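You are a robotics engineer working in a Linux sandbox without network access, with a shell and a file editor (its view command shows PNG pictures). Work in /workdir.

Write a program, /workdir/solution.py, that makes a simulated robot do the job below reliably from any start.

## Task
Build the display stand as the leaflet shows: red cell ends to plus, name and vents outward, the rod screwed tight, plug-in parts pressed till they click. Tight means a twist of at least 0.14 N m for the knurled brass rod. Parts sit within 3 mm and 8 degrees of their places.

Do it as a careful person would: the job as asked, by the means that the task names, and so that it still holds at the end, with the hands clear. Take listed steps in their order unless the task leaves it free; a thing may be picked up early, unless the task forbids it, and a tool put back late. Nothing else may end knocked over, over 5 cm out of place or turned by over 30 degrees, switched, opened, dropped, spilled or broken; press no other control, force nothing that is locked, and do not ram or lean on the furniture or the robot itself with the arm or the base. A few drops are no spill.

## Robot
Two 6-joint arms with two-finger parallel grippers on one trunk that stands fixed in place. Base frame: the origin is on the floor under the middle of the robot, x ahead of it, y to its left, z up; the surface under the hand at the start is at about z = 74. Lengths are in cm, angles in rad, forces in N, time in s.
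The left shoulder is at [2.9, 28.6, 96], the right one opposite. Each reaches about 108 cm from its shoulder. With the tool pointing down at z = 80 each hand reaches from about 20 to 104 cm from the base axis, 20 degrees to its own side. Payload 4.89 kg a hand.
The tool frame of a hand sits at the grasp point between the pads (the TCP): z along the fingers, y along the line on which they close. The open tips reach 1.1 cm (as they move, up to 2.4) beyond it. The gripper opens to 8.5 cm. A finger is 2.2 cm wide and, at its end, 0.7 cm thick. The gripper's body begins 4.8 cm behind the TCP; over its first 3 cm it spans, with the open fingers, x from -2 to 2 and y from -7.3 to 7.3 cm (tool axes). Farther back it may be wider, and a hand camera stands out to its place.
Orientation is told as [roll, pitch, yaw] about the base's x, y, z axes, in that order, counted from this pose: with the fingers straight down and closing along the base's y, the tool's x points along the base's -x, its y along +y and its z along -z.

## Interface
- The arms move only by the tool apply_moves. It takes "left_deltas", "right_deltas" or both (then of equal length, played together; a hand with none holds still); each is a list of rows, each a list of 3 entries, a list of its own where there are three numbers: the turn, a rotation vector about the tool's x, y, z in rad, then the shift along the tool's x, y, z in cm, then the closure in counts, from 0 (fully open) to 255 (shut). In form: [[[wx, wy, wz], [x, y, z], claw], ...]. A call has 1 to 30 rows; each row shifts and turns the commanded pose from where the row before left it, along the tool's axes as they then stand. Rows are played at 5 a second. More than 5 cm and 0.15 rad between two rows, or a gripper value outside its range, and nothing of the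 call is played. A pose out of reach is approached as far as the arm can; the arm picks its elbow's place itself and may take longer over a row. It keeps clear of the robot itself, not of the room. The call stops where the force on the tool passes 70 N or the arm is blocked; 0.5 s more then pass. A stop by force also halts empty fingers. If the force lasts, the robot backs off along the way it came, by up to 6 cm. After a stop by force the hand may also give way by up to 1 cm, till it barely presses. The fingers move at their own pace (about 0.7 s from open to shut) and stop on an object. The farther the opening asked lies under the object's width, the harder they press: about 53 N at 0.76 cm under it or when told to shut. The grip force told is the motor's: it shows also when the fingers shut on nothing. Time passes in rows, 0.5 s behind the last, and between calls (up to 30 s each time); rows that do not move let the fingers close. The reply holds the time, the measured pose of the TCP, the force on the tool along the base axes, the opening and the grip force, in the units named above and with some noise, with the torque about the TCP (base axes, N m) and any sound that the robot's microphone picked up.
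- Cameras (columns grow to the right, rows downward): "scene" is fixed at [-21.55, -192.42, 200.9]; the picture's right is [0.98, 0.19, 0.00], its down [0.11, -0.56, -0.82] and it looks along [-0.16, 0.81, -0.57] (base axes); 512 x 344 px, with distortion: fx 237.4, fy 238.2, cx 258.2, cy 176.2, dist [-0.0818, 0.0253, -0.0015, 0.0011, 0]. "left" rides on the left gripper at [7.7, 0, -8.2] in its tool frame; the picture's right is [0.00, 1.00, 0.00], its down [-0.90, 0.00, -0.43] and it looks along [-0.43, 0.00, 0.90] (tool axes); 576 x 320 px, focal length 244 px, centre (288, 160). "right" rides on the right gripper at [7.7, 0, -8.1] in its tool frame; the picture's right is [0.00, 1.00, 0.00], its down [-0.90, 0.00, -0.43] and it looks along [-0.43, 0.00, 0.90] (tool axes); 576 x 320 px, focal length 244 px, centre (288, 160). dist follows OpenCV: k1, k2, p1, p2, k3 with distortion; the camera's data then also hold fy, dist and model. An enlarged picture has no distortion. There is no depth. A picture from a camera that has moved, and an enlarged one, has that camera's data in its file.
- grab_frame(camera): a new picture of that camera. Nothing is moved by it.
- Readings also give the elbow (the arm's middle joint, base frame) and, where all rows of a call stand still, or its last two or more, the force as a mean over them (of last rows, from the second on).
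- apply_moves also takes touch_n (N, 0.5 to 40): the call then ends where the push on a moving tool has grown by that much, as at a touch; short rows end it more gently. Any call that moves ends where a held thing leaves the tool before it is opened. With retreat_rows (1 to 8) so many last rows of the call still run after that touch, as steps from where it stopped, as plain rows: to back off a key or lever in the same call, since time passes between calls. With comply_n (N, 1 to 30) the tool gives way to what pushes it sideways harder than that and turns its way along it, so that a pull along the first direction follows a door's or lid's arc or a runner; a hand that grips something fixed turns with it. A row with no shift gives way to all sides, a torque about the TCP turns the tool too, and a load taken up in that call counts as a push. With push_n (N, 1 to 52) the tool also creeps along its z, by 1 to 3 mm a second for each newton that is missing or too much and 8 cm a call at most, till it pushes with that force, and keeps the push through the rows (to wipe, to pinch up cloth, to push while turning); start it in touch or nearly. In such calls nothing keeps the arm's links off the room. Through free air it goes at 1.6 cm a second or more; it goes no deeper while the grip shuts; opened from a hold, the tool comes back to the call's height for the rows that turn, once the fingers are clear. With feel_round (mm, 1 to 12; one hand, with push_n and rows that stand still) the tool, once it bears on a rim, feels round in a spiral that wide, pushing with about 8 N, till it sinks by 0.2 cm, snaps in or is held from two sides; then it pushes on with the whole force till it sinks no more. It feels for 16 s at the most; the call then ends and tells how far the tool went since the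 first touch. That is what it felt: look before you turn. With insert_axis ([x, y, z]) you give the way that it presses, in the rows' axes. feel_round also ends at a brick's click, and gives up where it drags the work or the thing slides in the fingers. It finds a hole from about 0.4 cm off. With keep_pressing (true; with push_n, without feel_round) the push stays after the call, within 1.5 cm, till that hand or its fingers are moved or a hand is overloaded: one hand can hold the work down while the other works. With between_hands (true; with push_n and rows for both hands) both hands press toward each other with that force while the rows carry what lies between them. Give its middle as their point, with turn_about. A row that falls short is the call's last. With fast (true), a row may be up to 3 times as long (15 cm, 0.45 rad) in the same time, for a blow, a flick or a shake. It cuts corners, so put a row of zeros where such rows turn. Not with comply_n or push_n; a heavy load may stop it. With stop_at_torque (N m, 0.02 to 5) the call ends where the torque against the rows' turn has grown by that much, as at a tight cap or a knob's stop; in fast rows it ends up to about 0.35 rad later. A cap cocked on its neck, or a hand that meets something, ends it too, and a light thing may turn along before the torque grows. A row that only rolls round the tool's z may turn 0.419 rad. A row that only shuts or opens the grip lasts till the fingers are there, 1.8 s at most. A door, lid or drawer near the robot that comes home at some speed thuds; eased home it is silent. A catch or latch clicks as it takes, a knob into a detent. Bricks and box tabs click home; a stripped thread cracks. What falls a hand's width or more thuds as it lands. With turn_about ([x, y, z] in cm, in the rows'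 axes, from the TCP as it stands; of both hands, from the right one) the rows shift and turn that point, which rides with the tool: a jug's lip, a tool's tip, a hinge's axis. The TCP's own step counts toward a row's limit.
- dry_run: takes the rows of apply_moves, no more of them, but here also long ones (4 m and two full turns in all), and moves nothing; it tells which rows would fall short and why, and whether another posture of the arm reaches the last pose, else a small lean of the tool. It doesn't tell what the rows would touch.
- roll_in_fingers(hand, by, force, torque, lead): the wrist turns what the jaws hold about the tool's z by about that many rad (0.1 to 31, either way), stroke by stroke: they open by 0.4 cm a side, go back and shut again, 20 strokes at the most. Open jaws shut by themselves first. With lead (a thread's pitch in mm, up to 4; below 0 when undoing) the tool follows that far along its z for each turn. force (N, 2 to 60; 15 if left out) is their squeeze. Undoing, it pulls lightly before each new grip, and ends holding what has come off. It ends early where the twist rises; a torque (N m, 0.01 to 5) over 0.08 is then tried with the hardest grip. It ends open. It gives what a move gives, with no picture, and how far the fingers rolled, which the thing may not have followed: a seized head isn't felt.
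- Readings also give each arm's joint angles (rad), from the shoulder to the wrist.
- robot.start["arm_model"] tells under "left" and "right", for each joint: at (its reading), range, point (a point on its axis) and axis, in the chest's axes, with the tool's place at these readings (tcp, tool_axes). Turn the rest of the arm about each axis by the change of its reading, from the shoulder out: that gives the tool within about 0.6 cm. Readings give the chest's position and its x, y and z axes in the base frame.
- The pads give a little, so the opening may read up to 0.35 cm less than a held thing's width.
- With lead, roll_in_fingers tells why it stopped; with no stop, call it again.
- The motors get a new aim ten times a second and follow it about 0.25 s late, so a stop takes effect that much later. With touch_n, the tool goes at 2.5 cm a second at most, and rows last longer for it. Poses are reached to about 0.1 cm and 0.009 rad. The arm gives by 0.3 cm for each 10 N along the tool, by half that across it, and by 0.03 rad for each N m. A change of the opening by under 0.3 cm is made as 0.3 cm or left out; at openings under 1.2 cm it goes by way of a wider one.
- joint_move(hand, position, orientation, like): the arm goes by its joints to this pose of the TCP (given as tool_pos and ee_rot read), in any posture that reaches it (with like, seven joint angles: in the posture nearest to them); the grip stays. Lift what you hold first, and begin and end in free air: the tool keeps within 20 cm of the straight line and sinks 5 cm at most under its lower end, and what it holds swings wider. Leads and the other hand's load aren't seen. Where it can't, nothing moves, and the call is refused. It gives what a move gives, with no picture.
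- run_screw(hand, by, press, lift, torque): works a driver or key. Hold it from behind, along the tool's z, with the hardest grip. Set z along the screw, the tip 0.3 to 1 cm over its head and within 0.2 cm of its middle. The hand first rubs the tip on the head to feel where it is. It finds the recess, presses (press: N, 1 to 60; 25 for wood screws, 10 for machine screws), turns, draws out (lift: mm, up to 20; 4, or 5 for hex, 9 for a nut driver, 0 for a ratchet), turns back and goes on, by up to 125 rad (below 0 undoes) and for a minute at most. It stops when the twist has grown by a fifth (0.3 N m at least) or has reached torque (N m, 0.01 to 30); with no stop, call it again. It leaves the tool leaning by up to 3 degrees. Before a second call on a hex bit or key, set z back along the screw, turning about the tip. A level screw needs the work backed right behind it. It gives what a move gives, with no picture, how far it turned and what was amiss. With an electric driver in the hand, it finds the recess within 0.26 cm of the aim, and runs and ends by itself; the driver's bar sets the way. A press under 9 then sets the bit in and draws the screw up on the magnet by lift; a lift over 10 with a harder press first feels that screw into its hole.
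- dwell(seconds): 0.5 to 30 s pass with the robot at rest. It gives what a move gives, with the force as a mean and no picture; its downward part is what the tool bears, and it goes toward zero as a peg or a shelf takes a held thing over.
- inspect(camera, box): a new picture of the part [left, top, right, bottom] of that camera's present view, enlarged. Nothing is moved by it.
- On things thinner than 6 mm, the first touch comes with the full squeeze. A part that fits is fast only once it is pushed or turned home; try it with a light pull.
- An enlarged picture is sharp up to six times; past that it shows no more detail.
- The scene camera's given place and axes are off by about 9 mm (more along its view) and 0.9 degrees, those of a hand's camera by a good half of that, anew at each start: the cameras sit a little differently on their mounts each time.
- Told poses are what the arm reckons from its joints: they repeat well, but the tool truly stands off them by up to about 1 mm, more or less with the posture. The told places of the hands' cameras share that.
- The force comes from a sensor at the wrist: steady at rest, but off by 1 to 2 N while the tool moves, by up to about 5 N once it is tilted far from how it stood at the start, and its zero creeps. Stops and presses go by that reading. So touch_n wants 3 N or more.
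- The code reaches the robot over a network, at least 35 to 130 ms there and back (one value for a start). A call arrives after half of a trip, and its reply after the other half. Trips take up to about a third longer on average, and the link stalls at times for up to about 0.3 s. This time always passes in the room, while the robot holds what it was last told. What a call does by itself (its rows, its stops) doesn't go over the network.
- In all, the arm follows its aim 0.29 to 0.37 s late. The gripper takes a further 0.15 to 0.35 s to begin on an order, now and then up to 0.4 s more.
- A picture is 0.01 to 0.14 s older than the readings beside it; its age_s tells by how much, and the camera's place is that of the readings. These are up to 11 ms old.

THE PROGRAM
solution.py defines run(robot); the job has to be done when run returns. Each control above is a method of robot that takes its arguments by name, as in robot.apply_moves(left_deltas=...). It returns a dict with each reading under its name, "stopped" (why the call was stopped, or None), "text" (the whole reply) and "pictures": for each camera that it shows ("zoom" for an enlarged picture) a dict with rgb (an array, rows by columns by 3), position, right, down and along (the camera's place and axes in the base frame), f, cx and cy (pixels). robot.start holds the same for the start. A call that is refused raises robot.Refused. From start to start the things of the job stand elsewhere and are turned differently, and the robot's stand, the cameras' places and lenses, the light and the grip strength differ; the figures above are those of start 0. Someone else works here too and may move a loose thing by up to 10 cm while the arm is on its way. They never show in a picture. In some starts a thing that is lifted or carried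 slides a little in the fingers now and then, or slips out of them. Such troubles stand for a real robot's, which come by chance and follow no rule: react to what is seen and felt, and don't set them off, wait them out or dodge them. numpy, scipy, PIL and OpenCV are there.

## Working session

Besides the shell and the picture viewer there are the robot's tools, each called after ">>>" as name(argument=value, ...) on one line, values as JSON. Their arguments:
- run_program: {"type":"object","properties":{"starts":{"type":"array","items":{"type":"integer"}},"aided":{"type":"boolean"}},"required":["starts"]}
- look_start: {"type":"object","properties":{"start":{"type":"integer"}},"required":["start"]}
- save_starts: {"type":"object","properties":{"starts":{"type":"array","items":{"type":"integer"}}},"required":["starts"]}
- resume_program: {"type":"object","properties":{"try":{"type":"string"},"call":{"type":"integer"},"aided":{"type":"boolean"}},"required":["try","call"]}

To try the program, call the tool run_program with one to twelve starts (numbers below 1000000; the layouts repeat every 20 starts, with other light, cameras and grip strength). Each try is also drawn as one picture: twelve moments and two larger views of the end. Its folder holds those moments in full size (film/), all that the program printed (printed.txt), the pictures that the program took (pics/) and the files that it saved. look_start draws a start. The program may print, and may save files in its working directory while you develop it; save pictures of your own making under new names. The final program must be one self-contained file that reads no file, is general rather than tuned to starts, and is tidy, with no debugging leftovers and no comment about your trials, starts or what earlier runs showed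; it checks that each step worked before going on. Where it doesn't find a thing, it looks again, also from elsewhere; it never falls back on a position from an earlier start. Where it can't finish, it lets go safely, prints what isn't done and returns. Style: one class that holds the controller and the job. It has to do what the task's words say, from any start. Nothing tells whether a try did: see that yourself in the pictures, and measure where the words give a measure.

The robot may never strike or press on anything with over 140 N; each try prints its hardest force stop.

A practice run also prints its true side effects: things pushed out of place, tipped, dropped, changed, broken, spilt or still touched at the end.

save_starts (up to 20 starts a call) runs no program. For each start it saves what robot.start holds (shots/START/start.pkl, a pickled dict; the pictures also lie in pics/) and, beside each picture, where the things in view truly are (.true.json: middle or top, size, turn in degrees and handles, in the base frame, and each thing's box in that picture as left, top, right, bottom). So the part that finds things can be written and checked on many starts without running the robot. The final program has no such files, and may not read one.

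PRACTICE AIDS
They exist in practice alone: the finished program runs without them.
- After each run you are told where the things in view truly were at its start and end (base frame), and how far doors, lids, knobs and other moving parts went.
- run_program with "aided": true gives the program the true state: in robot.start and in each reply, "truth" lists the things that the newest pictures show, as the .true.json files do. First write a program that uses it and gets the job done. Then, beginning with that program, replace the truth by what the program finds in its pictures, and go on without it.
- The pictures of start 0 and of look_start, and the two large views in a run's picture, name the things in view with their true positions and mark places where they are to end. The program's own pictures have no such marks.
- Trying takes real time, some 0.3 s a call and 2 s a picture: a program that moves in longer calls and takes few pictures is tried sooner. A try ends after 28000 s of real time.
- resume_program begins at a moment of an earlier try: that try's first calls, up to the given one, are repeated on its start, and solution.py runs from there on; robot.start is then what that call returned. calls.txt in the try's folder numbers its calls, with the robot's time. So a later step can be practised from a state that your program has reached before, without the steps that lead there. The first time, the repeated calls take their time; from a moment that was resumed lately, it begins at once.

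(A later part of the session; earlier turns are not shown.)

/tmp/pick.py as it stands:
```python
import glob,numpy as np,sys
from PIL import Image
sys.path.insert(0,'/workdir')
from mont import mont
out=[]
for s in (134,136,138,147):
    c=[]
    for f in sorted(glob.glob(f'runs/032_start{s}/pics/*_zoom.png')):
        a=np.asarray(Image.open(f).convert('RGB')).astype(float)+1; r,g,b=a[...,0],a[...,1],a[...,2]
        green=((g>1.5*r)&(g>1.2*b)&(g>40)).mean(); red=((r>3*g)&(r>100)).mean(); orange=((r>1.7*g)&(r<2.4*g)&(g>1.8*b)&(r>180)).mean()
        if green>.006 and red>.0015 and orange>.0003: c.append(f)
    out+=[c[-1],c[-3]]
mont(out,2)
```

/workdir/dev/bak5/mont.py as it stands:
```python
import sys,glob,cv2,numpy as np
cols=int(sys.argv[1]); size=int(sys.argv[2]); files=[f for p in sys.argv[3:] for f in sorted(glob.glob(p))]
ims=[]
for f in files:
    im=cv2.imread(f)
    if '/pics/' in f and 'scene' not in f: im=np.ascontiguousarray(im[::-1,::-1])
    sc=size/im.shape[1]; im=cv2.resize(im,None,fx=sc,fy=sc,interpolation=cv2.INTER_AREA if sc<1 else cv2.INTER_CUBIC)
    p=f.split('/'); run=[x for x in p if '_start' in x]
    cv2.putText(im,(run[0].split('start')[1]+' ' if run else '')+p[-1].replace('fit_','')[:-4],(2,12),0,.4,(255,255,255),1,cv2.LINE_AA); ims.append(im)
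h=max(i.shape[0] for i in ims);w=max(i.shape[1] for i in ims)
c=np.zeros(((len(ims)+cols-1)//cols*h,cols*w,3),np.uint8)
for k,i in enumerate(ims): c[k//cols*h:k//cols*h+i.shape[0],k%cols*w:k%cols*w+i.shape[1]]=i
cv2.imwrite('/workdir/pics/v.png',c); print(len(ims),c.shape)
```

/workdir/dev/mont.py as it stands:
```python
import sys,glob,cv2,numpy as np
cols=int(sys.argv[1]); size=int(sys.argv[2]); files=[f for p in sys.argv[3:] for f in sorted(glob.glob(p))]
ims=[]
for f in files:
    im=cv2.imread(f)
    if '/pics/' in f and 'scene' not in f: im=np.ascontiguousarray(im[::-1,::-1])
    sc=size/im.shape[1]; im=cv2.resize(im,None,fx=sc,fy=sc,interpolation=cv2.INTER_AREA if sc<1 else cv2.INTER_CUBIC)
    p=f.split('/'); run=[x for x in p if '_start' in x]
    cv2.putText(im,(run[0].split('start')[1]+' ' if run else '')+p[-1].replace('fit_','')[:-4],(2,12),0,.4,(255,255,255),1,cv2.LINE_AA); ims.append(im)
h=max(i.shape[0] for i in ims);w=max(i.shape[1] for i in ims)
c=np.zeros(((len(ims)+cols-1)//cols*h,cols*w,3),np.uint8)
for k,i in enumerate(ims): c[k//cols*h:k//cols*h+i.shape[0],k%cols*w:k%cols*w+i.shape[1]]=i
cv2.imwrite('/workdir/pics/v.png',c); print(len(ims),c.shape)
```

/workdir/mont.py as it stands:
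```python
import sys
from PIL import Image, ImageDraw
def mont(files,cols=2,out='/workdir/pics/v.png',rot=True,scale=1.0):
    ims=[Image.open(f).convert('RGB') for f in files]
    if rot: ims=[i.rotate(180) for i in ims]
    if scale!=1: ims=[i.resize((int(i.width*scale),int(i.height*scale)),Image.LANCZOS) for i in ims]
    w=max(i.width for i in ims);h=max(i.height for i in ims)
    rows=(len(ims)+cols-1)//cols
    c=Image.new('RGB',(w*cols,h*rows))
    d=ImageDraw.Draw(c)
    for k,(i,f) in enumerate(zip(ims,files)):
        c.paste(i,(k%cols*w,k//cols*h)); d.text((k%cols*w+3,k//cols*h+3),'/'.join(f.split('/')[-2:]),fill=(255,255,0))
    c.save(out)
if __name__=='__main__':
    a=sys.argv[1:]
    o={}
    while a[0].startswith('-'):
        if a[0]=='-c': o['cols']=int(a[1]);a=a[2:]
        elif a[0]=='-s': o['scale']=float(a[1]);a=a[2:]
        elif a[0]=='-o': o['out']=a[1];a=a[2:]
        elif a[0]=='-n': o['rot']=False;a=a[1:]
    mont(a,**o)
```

View /workdir/pics/v.png

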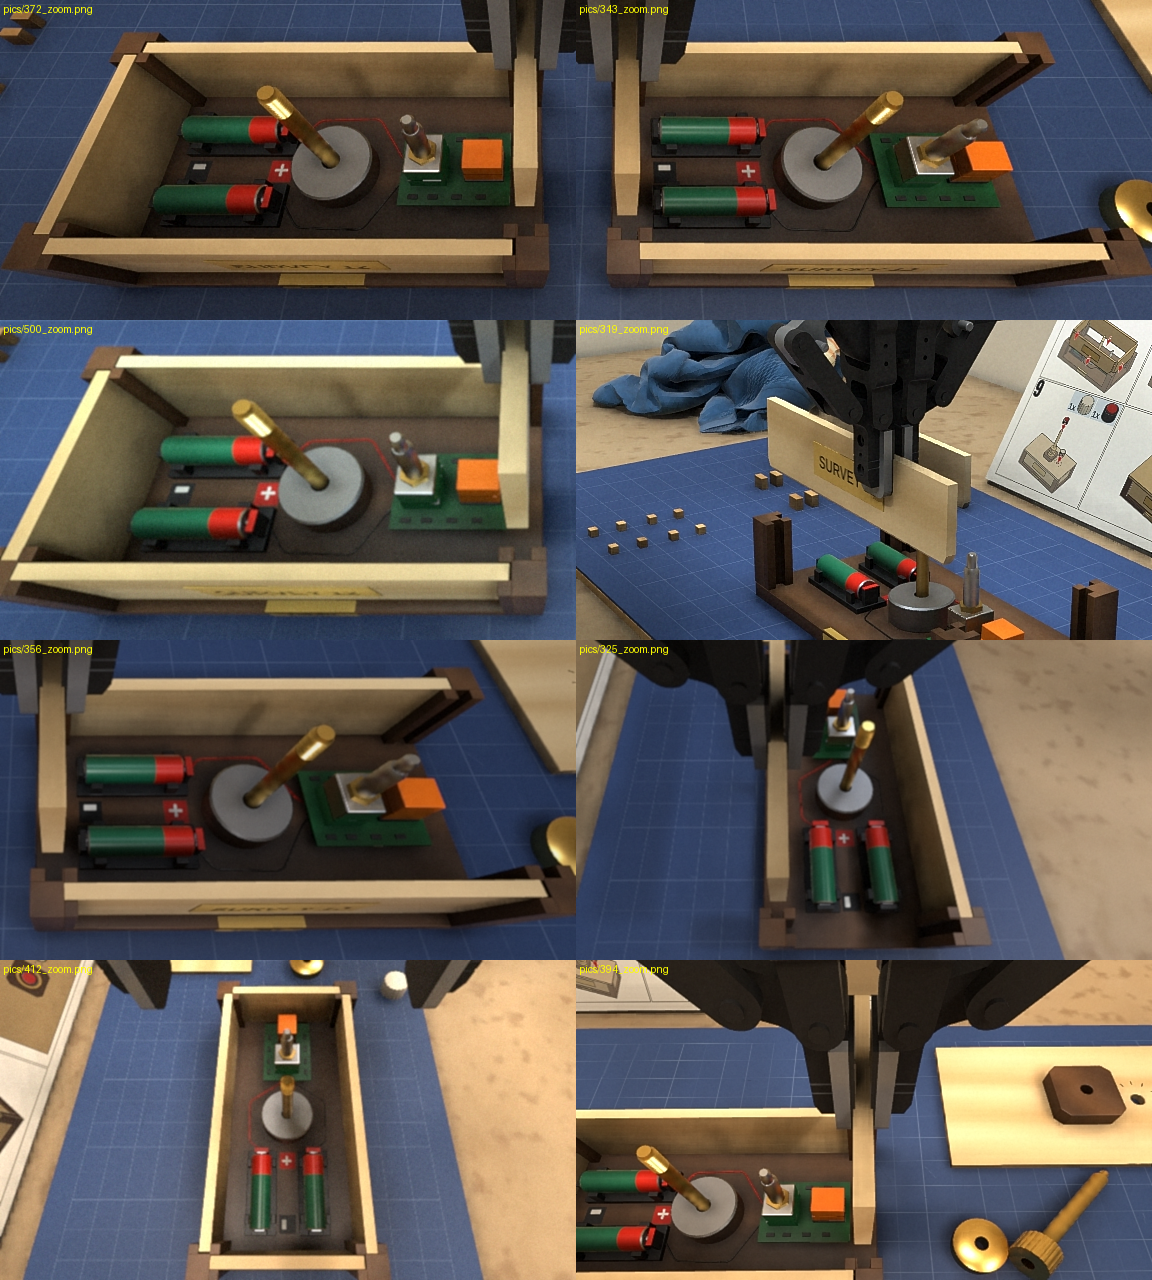

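View /workdir/runs/032_start147/film.png

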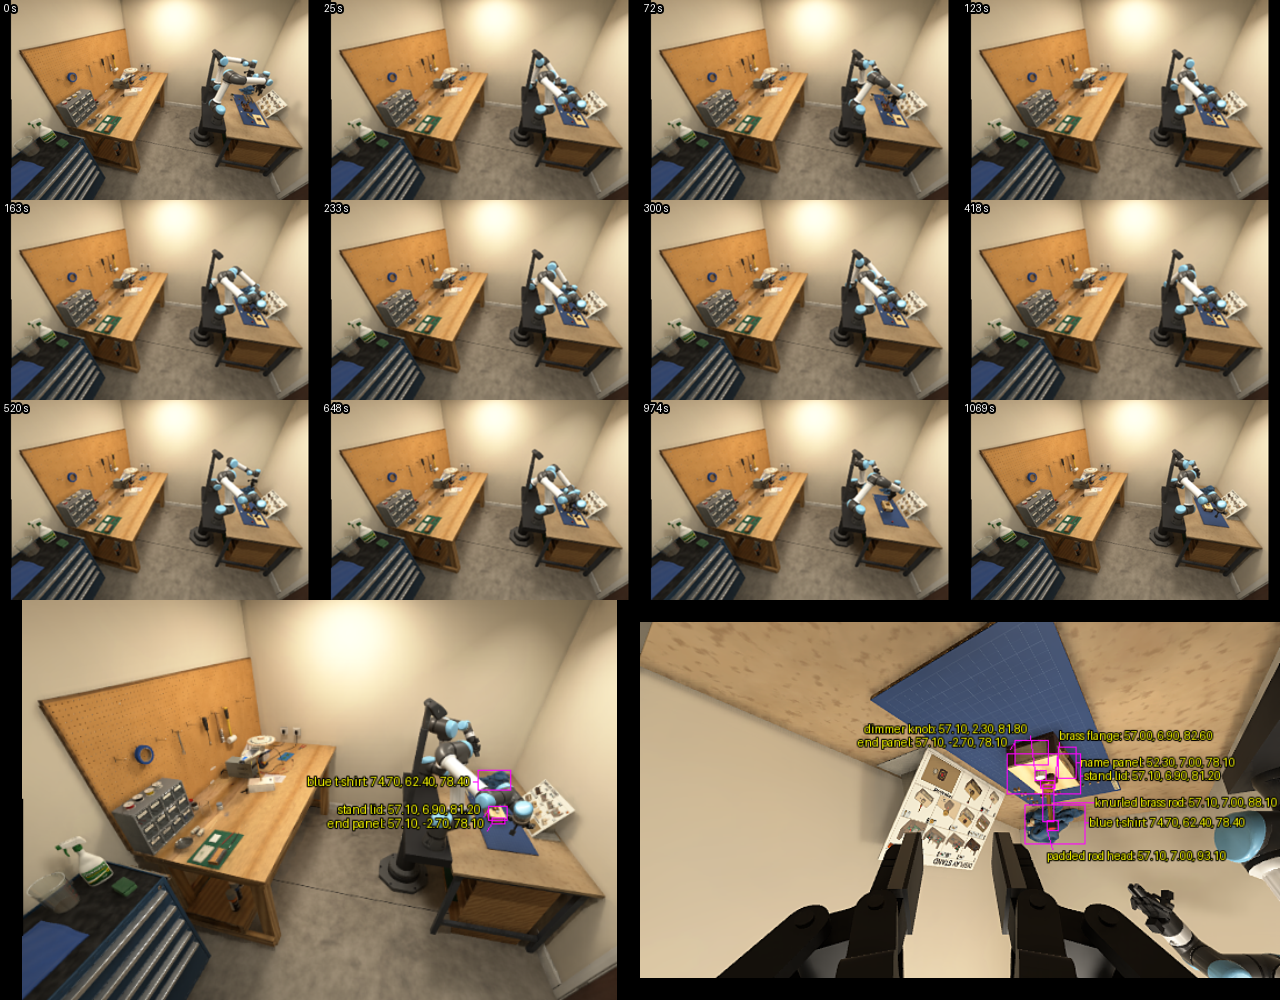

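>>> run_program(starts=[145,146,148,149,150,151,152,153])

```text
start 145: the program ran to its end; ended at 1061 s after 507 calls; force stops 0; side effects: none; picture: runs/033_start145/film.png
truly, at the start (base frame, cm): ballast weight middle [54.4, 16.8, 75.7], turned 31.0 degrees; name panel middle [67.0, 27.5, 77.1], turned -90.0 degrees; vent panel middle [72.0, 27.5, 77.1], turned -90.0 degrees; end panel middle [77.0, 33.0, 77.1], turned -90.0 degrees; end panel middle [77.0, 21.5, 77.1], turned -90.0 degrees; stand lid middle [73.1, -31.0, 75.8], turned 77.0 degrees; brass flange middle [60.0, -15.0, 75.4], turned -90.0 degrees; green cell middle [56.9, 26.0, 75.6], turned -90.0 degrees; dimmer board middle [51.6, 34.2, 76.0], turned -176.0 degrees; orange relay middle [71.7, 40.5, 75.7], turned 142.0 degrees; knurled brass rod middle [56.9, -36.0, 75.8], turned 156.0 degrees; padded rod head middle [62.7, -33.7, 75.8], turned 94.0 degrees; dimmer knob middle [51.6, -27.9, 75.7], turned 92.0 degrees; stand floor middle [62.0, 2.0, 79.4], turned -90.0 degrees; blue project board middle [64.5, 2.0, 74.9], turned -90.0 degrees; blue t-shirt middle [79.8, 57.3, 78.4], its own corners (two of the hem, then the upper outer ends) [[79.0, 66.7, 74.3], [81.6, 56.3, 74.2], [66.9, 65.4, 75.2], [85.7, 64.2, 74.1]], the middle of its top edge [76.6, 46.3, 74.5], 12% lying open
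truly, at the end (base frame, cm): ballast weight middle [62.1, 2.0, 76.7], turned 87.0 degrees; name panel middle [57.2, 2.0, 78.1], turned -90.0 degrees; vent panel middle [66.8, 1.9, 78.1], turned -90.0 degrees; end panel middle [62.0, 11.6, 78.1], turned 0.0 degrees; end panel middle [62.0, -7.6, 78.1], turned 0.0 degrees; stand lid middle [62.0, 1.9, 81.2], turned -90.0 degrees; brass flange middle [62.0, 1.9, 82.6], turned -38.0 degrees; green cell middle [60.1, 7.5, 77.0], turned -90.0 degrees; dimmer board middle [62.0, -4.0, 79.0], turned -90.0 degrees; orange relay middle [62.0, -5.5, 77.5], turned -90.0 degrees; knurled brass rod middle [62.0, 2.0, 88.1], turned 27.0 degrees; padded rod head middle [62.0, 2.0, 93.1], turned 81.0 degrees; dimmer knob middle [62.0, -2.7, 81.8], turned 16.0 degrees
The stand is built.

start 146: the program ran to its end; ended at 1035 s after 508 calls; force stops 0; side effects: none; picture: runs/033_start146/film.png
truly, at the start (base frame, cm): ballast weight middle [60.8, -6.9, 75.7], turned -70.0 degrees; name panel middle [77.0, 27.5, 77.1], turned -90.0 degrees; vent panel middle [82.0, 27.5, 77.1], turned -90.0 degrees; end panel middle [87.0, 33.0, 77.1], turned -90.0 degrees; end panel middle [87.0, 21.5, 77.1], turned -90.0 degrees; stand lid middle [81.5, -24.5, 75.8], turned -90.0 degrees; brass flange middle [70.0, -15.0, 75.4], turned -90.0 degrees; green cell middle [69.3, 17.4, 75.6], turned 6.0 degrees; green cell middle [47.7, 21.1, 74.7], turned 17.0 degrees; dimmer board middle [61.1, 35.6, 76.0], turned -166.0 degrees; orange relay middle [75.9, 40.7, 75.7], turned 77.0 degrees; knurled brass rod middle [72.5, -33.8, 75.8], turned -111.0 degrees; padded rod head middle [71.6, -23.0, 75.8], turned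 -115.0 degrees; stand floor middle [72.0, 2.0, 79.4], turned -90.0 degrees; blue project board middle [74.5, 2.0, 74.9], turned -90.0 degrees; grey project board middle [64.5, -45.6, 61.6], turned -90.0 degrees
truly, at the end (base frame, cm): ballast weight middle [72.1, 2.1, 76.7], turned -136.0 degrees; name panel middle [67.2, 2.1, 78.1], turned -90.0 degrees; vent panel middle [76.8, 2.1, 78.1], turned -90.0 degrees; end panel middle [72.1, 11.6, 78.1], turned 0.0 degrees; end panel middle [72.1, -7.6, 78.1], turned 0.0 degrees; stand lid middle [72.1, 2.0, 81.2], turned -90.0 degrees; brass flange middle [72.0, 2.1, 82.6], turned -85.0 degrees; green cell middle [74.0, 7.5, 77.0], turned -90.0 degrees; green cell middle [70.2, 7.5, 77.0], turned -90.0 degrees; dimmer board middle [72.1, -4.0, 79.0], turned -90.0 degrees; orange relay middle [72.1, -5.5, 77.5], turned 90.0 degrees; knurled brass rod middle [72.1, 2.0, 88.1], turned -154.0 degrees; padded rod head middle [72.1, 2.0, 93.1], turned -127.0 degrees; dimmer knob middle [72.1, -2.7, 81.8], turned 124.0 degrees
The stand is built.

start 148: the program ran to its end; ended at 1199 s after 609 calls; force stops 0; side effects: none; picture: runs/033_start148/film.png
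truly, at the start (base frame, cm): ballast weight middle [54.3, -6.6, 74.8], turned 114.0 degrees; name panel middle [77.0, 22.5, 77.1], turned -90.0 degrees; vent panel middle [82.0, 22.5, 77.1], turned -90.0 degrees; end panel middle [87.0, 28.0, 77.1], turned -90.0 degrees; end panel middle [87.0, 16.5, 77.1], turned -90.0 degrees; stand lid middle [83.2, -29.7, 75.8], turned -90.0 degrees; brass flange middle [70.0, -20.0, 75.4], turned -90.0 degrees; green cell middle [55.5, 16.1, 74.7], turned 162.0 degrees; green cell middle [69.3, 12.6, 75.6], turned 138.0 degrees; dimmer board middle [55.7, 32.0, 75.5], turned -22.0 degrees; orange relay middle [80.0, 38.7, 74.7], turned 27.0 degrees; knurled brass rod middle [70.6, -28.3, 75.8], turned -150.0 degrees; padded rod head middle [71.0, -39.7, 75.8], turned 23.0 degrees; dimmer knob middle [46.2, -30.3, 74.8], turned -17.0 degrees; stand floor middle [72.0, -3.0, 79.4], turned -90.0 degrees; blue project board middle [74.5, -3.0, 74.9], turned -90.0 degrees
truly, at the end (base frame, cm): ballast weight middle [72.0, -3.0, 76.7], turned 57.0 degrees; name panel middle [67.2, -2.9, 78.1], turned -90.0 degrees; vent panel middle [76.8, -3.0, 78.1], turned -90.0 degrees; end panel middle [72.0, 6.6, 78.1], turned -180.0 degrees; end panel middle [72.0, -12.6, 78.1], turned 0.0 degrees; stand lid middle [72.0, -3.0, 81.2], turned -90.0 degrees; brass flange middle [72.1, -3.0, 82.6], turned -42.0 degrees; green cell middle [70.1, 2.5, 77.0], turned -90.0 degrees; green cell middle [73.9, 2.5, 77.0], turned -90.0 degrees; dimmer board middle [72.0, -9.0, 79.0], turned -90.0 degrees; orange relay middle [72.1, -10.5, 77.5], turned -90.0 degrees; knurled brass rod middle [72.0, -3.0, 88.1], turned 19.0 degrees; padded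 rod head middle [72.0, -3.0, 93.1], turned 25.0 degrees; dimmer knob middle [72.0, -7.7, 81.8], turned -87.0 degrees
Trouble: the dimmer slipped out of the fingers.
Trouble: the relay slipped out of the fingers.
Trouble: the right panel slipped out of the fingers.
The stand is built.

start 149: the program ran to its end; ended at 1138 s after 525 calls; force stops 0; side effects: none; picture: runs/033_start149/film.png
truly, at the start (base frame, cm): ballast weight middle [71.9, 7.3, 75.7], turned 20.0 degrees; name panel middle [82.0, 17.5, 77.1], turned -90.0 degrees; vent panel middle [87.0, 17.5, 77.1], turned -90.0 degrees; end panel middle [92.0, 23.0, 77.1], turned -90.0 degrees; end panel middle [92.0, 11.5, 77.1], turned -90.0 degrees; stand lid middle [91.0, -39.1, 75.8], turned -12.0 degrees; brass flange middle [75.0, -25.0, 75.4], turned -90.0 degrees; green cell middle [64.8, 14.3, 75.6], turned -88.0 degrees; green cell middle [58.5, 17.1, 74.7], turned 144.0 degrees; dimmer board middle [63.0, 27.5, 75.6], turned 84.0 degrees; orange relay middle [93.2, 30.7, 75.7], turned 130.0 degrees; knurled brass rod middle [75.0, -37.3, 75.8], turned 3.0 degrees; dimmer knob middle [62.8, -32.0, 75.3], turned 9.0 degrees; blue t-shirt middle [94.8, 47.3, 78.4], its own corners (two of the hem, then the upper outer ends) [[94.0, 56.7, 74.3], [96.6, 46.3, 74.2], [81.9, 55.4, 75.2], [100.7, 54.2, 74.1]], the middle of its top edge [91.6, 36.3, 74.5], 12% lying open; stand floor middle [77.0, -8.0, 79.4], turned -90.0 degrees
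truly, at the end (base frame, cm): ballast weight middle [77.0, -8.0, 76.7], turned 101.0 degrees; name panel middle [72.1, -7.9, 78.1], turned -91.0 degrees; vent panel middle [81.7, -7.9, 78.1], turned -91.0 degrees; end panel middle [77.0, 1.6, 78.1], turned 179.0 degrees; end panel middle [76.8, -17.6, 78.1], turned -1.0 degrees; stand lid middle [76.9, -7.9, 81.2], turned -91.0 degrees; brass flange middle [77.0, -8.0, 82.6], turned -88.0 degrees; green cell middle [75.1, -2.5, 77.0], turned -90.0 degrees; green cell middle [78.9, -2.5, 77.0], turned -91.0 degrees; dimmer board middle [76.9, -14.0, 79.0], turned -91.0 degrees; orange relay middle [76.9, -15.5, 77.5], turned -91.0 degrees; knurled brass rod middle [77.0, -8.0, 88.1], turned 127.0 degrees; padded rod head middle [77.0, -8.0, 93.1], turned -167.0 degrees; dimmer knob middle [76.9, -12.7, 81.8], turned -49.0 degrees
The stand is built.

start 150: the program ran to its end; ended at 1193 s after 545 calls; force stops 0; side effects: none; picture: runs/033_start150/film.png
truly, at the start (base frame, cm): ballast weight middle [56.7, 2.5, 75.7], turned -72.0 degrees; name panel middle [72.0, 22.5, 77.1], turned -90.0 degrees; vent panel middle [77.0, 22.5, 77.1], turned -90.0 degrees; end panel middle [82.0, 28.0, 77.1], turned -90.0 degrees; end panel middle [82.0, 16.5, 77.1], turned -90.0 degrees; stand lid middle [76.5, -29.5, 75.8], turned -90.0 degrees; brass flange middle [65.0, -20.0, 75.4], turned -90.0 degrees; green cell middle [55.8, 13.9, 75.6], turned -116.0 degrees; green cell middle [61.3, 14.6, 75.6], turned 75.0 degrees; dimmer board middle [49.0, 26.4, 75.1], turned -173.0 degrees; orange relay middle [73.6, 34.7, 75.7], turned -147.0 degrees; knurled brass rod middle [67.8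, -34.0, 76.1], turned -41.0 degrees; padded rod head middle [61.5, -37.2, 75.8], turned -161.0 degrees; stand floor middle [67.0, -3.0, 79.4], turned -90.0 degrees; blue project board middle [69.5, -3.0, 74.9], turned -90.0 degrees; stand leaflet middle [97.1, -2.7, 87.3], turned -90.0 degrees
truly, at the end (base frame, cm): ballast weight middle [67.0, -3.1, 76.7], turned -150.0 degrees; name panel middle [62.3, -3.0, 78.1], turned -90.0 degrees; vent panel middle [71.9, -3.0, 78.1], turned -90.0 degrees; end panel middle [67.0, 6.6, 78.1], turned -180.0 degrees; end panel middle [67.1, -12.6, 78.1], turned -180.0 degrees; stand lid middle [67.1, -3.1, 81.2], turned -90.0 degrees; brass flange middle [67.1, -3.1, 82.6], turned -86.0 degrees; green cell middle [69.0, 2.5, 77.0], turned -90.0 degrees; green cell middle [65.2, 2.5, 77.0], turned -90.0 degrees; dimmer board middle [67.1, -9.0, 79.0], turned -90.0 degrees; orange relay middle [67.1, -10.5, 77.5], turned -90.0 degrees; knurled brass rod middle [67.1, -3.0, 88.1], turned -85.0 degrees; padded rod head middle [67.1, -3.0, 93.1], turned -165.0 degrees; dimmer knob middle [67.1, -7.7, 81.8], turned 118.0 degrees
The stand is built.

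start 151: the program ran to its end; ended at 1050 s after 535 calls; force stops 0; side effects: none; picture: runs/033_start151/film.png
truly, at the start (base frame, cm): ballast weight middle [51.4, -10.8, 75.7], turned 37.0 degrees; name panel middle [67.0, 17.5, 77.1], turned -90.0 degrees; vent panel middle [72.0, 17.5, 77.1], turned -90.0 degrees; end panel middle [77.0, 23.0, 77.1], turned -90.0 degrees; end panel middle [77.0, 11.5, 77.1], turned -90.0 degrees; stand lid middle [72.3, -44.3, 75.8], turned 89.0 degrees; brass flange middle [60.0, -25.0, 75.4], turned -90.0 degrees; green cell middle [42.2, 12.7, 74.7], turned 126.0 degrees; green cell middle [51.0, 3.0, 75.6], turned 116.0 degrees; dimmer board middle [44.7, 22.2, 75.1], turned 49.0 degrees; orange relay middle [70.1, 33.8, 74.7], turned -160.0 degrees; knurled brass rod middle [62.5, -34.5, 75.8], turned -43.0 degrees; padded rod head middle [61.1, -39.2, 75.8], turned -63.0 degrees; stand floor middle [62.0, -8.0, 79.4], turned -90.0 degrees; blue project board middle [64.5, -8.0, 74.9], turned -90.0 degrees; stand leaflet middle [92.1, -6.6, 87.3], turned -89.0 degrees
truly, at the end (base frame, cm): ballast weight middle [62.0, -8.0, 76.7], turned 92.0 degrees; name panel middle [57.3, -8.0, 78.1], turned -90.0 degrees; vent panel middle [66.8, -8.1, 78.1], turned -90.0 degrees; end panel middle [62.1, 1.6, 78.1], turned 180.0 degrees; end panel middle [62.0, -17.6, 78.1], turned 180.0 degrees; stand lid middle [62.0, -8.1, 81.2], turned -91.0 degrees; brass flange middle [62.1, -8.0, 82.6], turned -86.0 degrees; green cell middle [63.9, -2.5, 77.0], turned -90.0 degrees; green cell middle [60.1, -2.5, 77.0], turned -90.0 degrees; dimmer board middle [62.0, -14.0, 79.0], turned -91.0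 degrees; orange relay middle [62.0, -15.5, 77.5], turned -91.0 degrees; knurled brass rod middle [62.0, -8.0, 88.1], turned 76.0 degrees; padded rod head middle [62.0, -8.0, 93.1], turned -60.0 degrees; dimmer knob middle [62.0, -12.7, 81.8], turned 114.0 degrees
The stand is built.

start 152: the program ran to its end; ended at 1146 s after 548 calls; force stops 0; side effects: none; picture: runs/033_start152/film.png
truly, at the start (base frame, cm): ballast weight middle [61.1, 12.4, 75.7], turned -173.0 degrees; name panel middle [77.0, 22.5, 77.1], turned -90.0 degrees; vent panel middle [82.0, 22.5, 77.1], turned -90.0 degrees; end panel middle [87.0, 28.0, 77.1], turned -90.0 degrees; end panel middle [87.0, 16.5, 77.1], turned -90.0 degrees; stand lid middle [81.5, -29.5, 75.8], turned -90.0 degrees; brass flange middle [70.0, -20.0, 75.4], turned -90.0 degrees; green cell middle [61.9, 3.1, 75.6], turned 163.0 degrees; green cell middle [67.4, 13.6, 75.6], turned -174.0 degrees; orange relay middle [75.8, 36.0, 75.7], turned -10.0 degrees; knurled brass rod middle [66.5, -50.8, 75.0], turned -31.0 degrees; padded rod head middle [71.2, -35.7, 75.8], turned 178.0 degrees; dimmer knob middle [54.3, -29.2, 74.8], turned 92.0 degrees; blue t-shirt middle [89.8, 52.3, 78.4], its own corners (two of the hem, then the upper outer ends) [[89.0, 61.7, 74.3], [91.6, 51.3, 74.2], [76.9, 60.4, 75.2], [95.7, 59.2, 74.1]], the middle of its top edge [86.6, 41.3, 74.5], 12% lying open; stand floor middle [72.0, -3.0, 79.4], turned -90.0 degrees; blue project board middle [74.5, -3.0, 74.9], turned -90.0 degrees
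truly, at the end (base frame, cm): ballast weight middle [72.1, -3.1, 76.7], turned -116.0 degrees; name panel middle [67.3, -3.0, 78.1], turned -90.0 degrees; vent panel middle [76.9, -3.1, 78.1], turned -90.0 degrees; end panel middle [72.1, 6.6, 78.1], turned 0.0 degrees; end panel middle [72.1, -12.6, 78.1], turned 0.0 degrees; stand lid middle [72.1, -3.1, 81.2], turned -90.0 degrees; brass flange middle [72.0, -3.0, 82.6], turned -143.0 degrees; green cell middle [74.0, 2.5, 77.0], turned -90.0 degrees; green cell middle [70.2, 2.5, 77.0], turned -90.0 degrees; orange relay middle [72.1, -10.5, 77.5], turned 90.0 degrees; knurled brass rod middle [72.1, -3.0, 88.1], turned 37.0 degrees; padded rod head middle [72.1, -3.0, 93.1], turned -173.0 degrees; dimmer knob middle [72.1, -7.7, 81.8], turned -89.0 degrees
Trouble: the name panel slipped out of the fingers.
Trouble: the knob slipped out of the fingers.
The stand is built.

start 153: the program ran to its end; ended at 1039 s after 498 calls; force stops 0; side effects: none; picture: runs/033_start153/film.png
truly, at the start (base frame, cm): ballast weight middle [50.0, 21.4, 75.7], turned 173.0 degrees; name panel middle [67.0, 27.5, 77.1], turned -90.0 degrees; vent panel middle [72.0, 27.5, 77.1], turned -90.0 degrees; end panel middle [77.0, 33.0, 77.1], turned -90.0 degrees; end panel middle [77.0, 21.5, 77.1], turned -90.0 degrees; stand lid middle [71.5, -24.5, 75.8], turned -90.0 degrees; brass flange middle [60.0, -15.0, 75.4], turned -90.0 degrees; green cell middle [52.4, 5.2, 75.6], turned -122.0 degrees; green cell middle [52.1, 13.8, 75.6], turned 1.0 degrees; dimmer board middle [45.1, 36.4, 75.5], turned -60.0 degrees; orange relay middle [65.9, 39.3, 75.7], turned -36.0 degrees; knurled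 brass rod middle [60.9, -38.9, 75.4], turned -116.0 degrees; padded rod head middle [61.6, -30.7, 75.8], turned 77.0 degrees; dimmer knob middle [51.2, -23.4, 75.7], turned -123.0 degrees; stand floor middle [62.0, 2.0, 79.4], turned -90.0 degrees; blue project board middle [64.5, 2.0, 74.9], turned -90.0 degrees
truly, at the end (base frame, cm): ballast weight middle [62.0, 2.0, 76.7], turned 103.0 degrees; name panel middle [57.3, 1.9, 78.1], turned -90.0 degrees; vent panel middle [66.9, 2.0, 78.1], turned -90.0 degrees; end panel middle [62.1, 11.6, 78.1], turned 0.0 degrees; end panel middle [62.0, -7.6, 78.1], turned 0.0 degrees; stand lid middle [62.0, 1.9, 81.2], turned -90.0 degrees; brass flange middle [62.1, 1.9, 82.6], turned -40.0 degrees; green cell middle [60.2, 7.5, 77.0], turned -90.0 degrees; green cell middle [64.0, 7.5, 77.0], turned -90.0 degrees; dimmer board middle [62.1, -4.0, 79.0], turned -90.0 degrees; orange relay middle [62.1, -5.5, 77.5], turned 90.0 degrees; knurled brass rod middle [62.1, 2.0, 88.1], turned 34.0 degrees; padded rod head middle [62.1, 2.0, 93.1], turned 56.0 degrees; dimmer knob middle [62.1, -2.7, 81.8], turned 163.0 degrees
Trouble: the dimmer slipped out of the fingers.
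The stand is built.
```

```bash
cd /workdir; sed -i 's/(134,136,138,147)/(145,152)/; s/032_/033_/' /tmp/pick.py; python3 /tmp/pick.py; cmp solution.py runs/033_start153/solution.py && cmp solution.py runs/032_start134/solution.py && echo identical; tail -22 solution.py
```

```text
identical
            try:
                if self.held:
                    self.let_go()
                self.park()
            except (RuntimeError, InterruptedError, self.robot.Refused) as trouble:
                print(f"Trouble: {trouble}.")
            self.switch()

    def work(self):
        try:
            self.survey()
            for part in self.parts.values():
                self.install(part)
        except (RuntimeError, self.robot.Refused) as trouble:
            print(f"Stopped: {trouble}.")
        self.leave()
        missing = [part.name for part in self.parts.values() if not part.seated]
        print("Not fitted: " + ", ".join(missing) + "." if missing else "The stand is built.")


def run(robot):
    StandBuilder(robot).work()
```

View /workdir/pics/v.png

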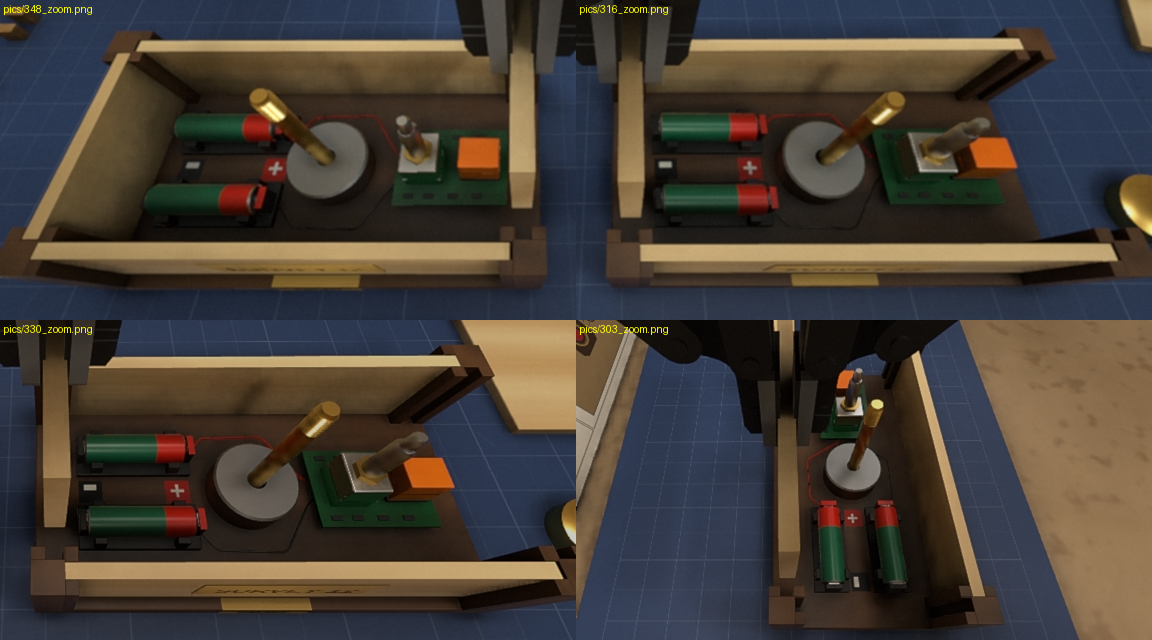

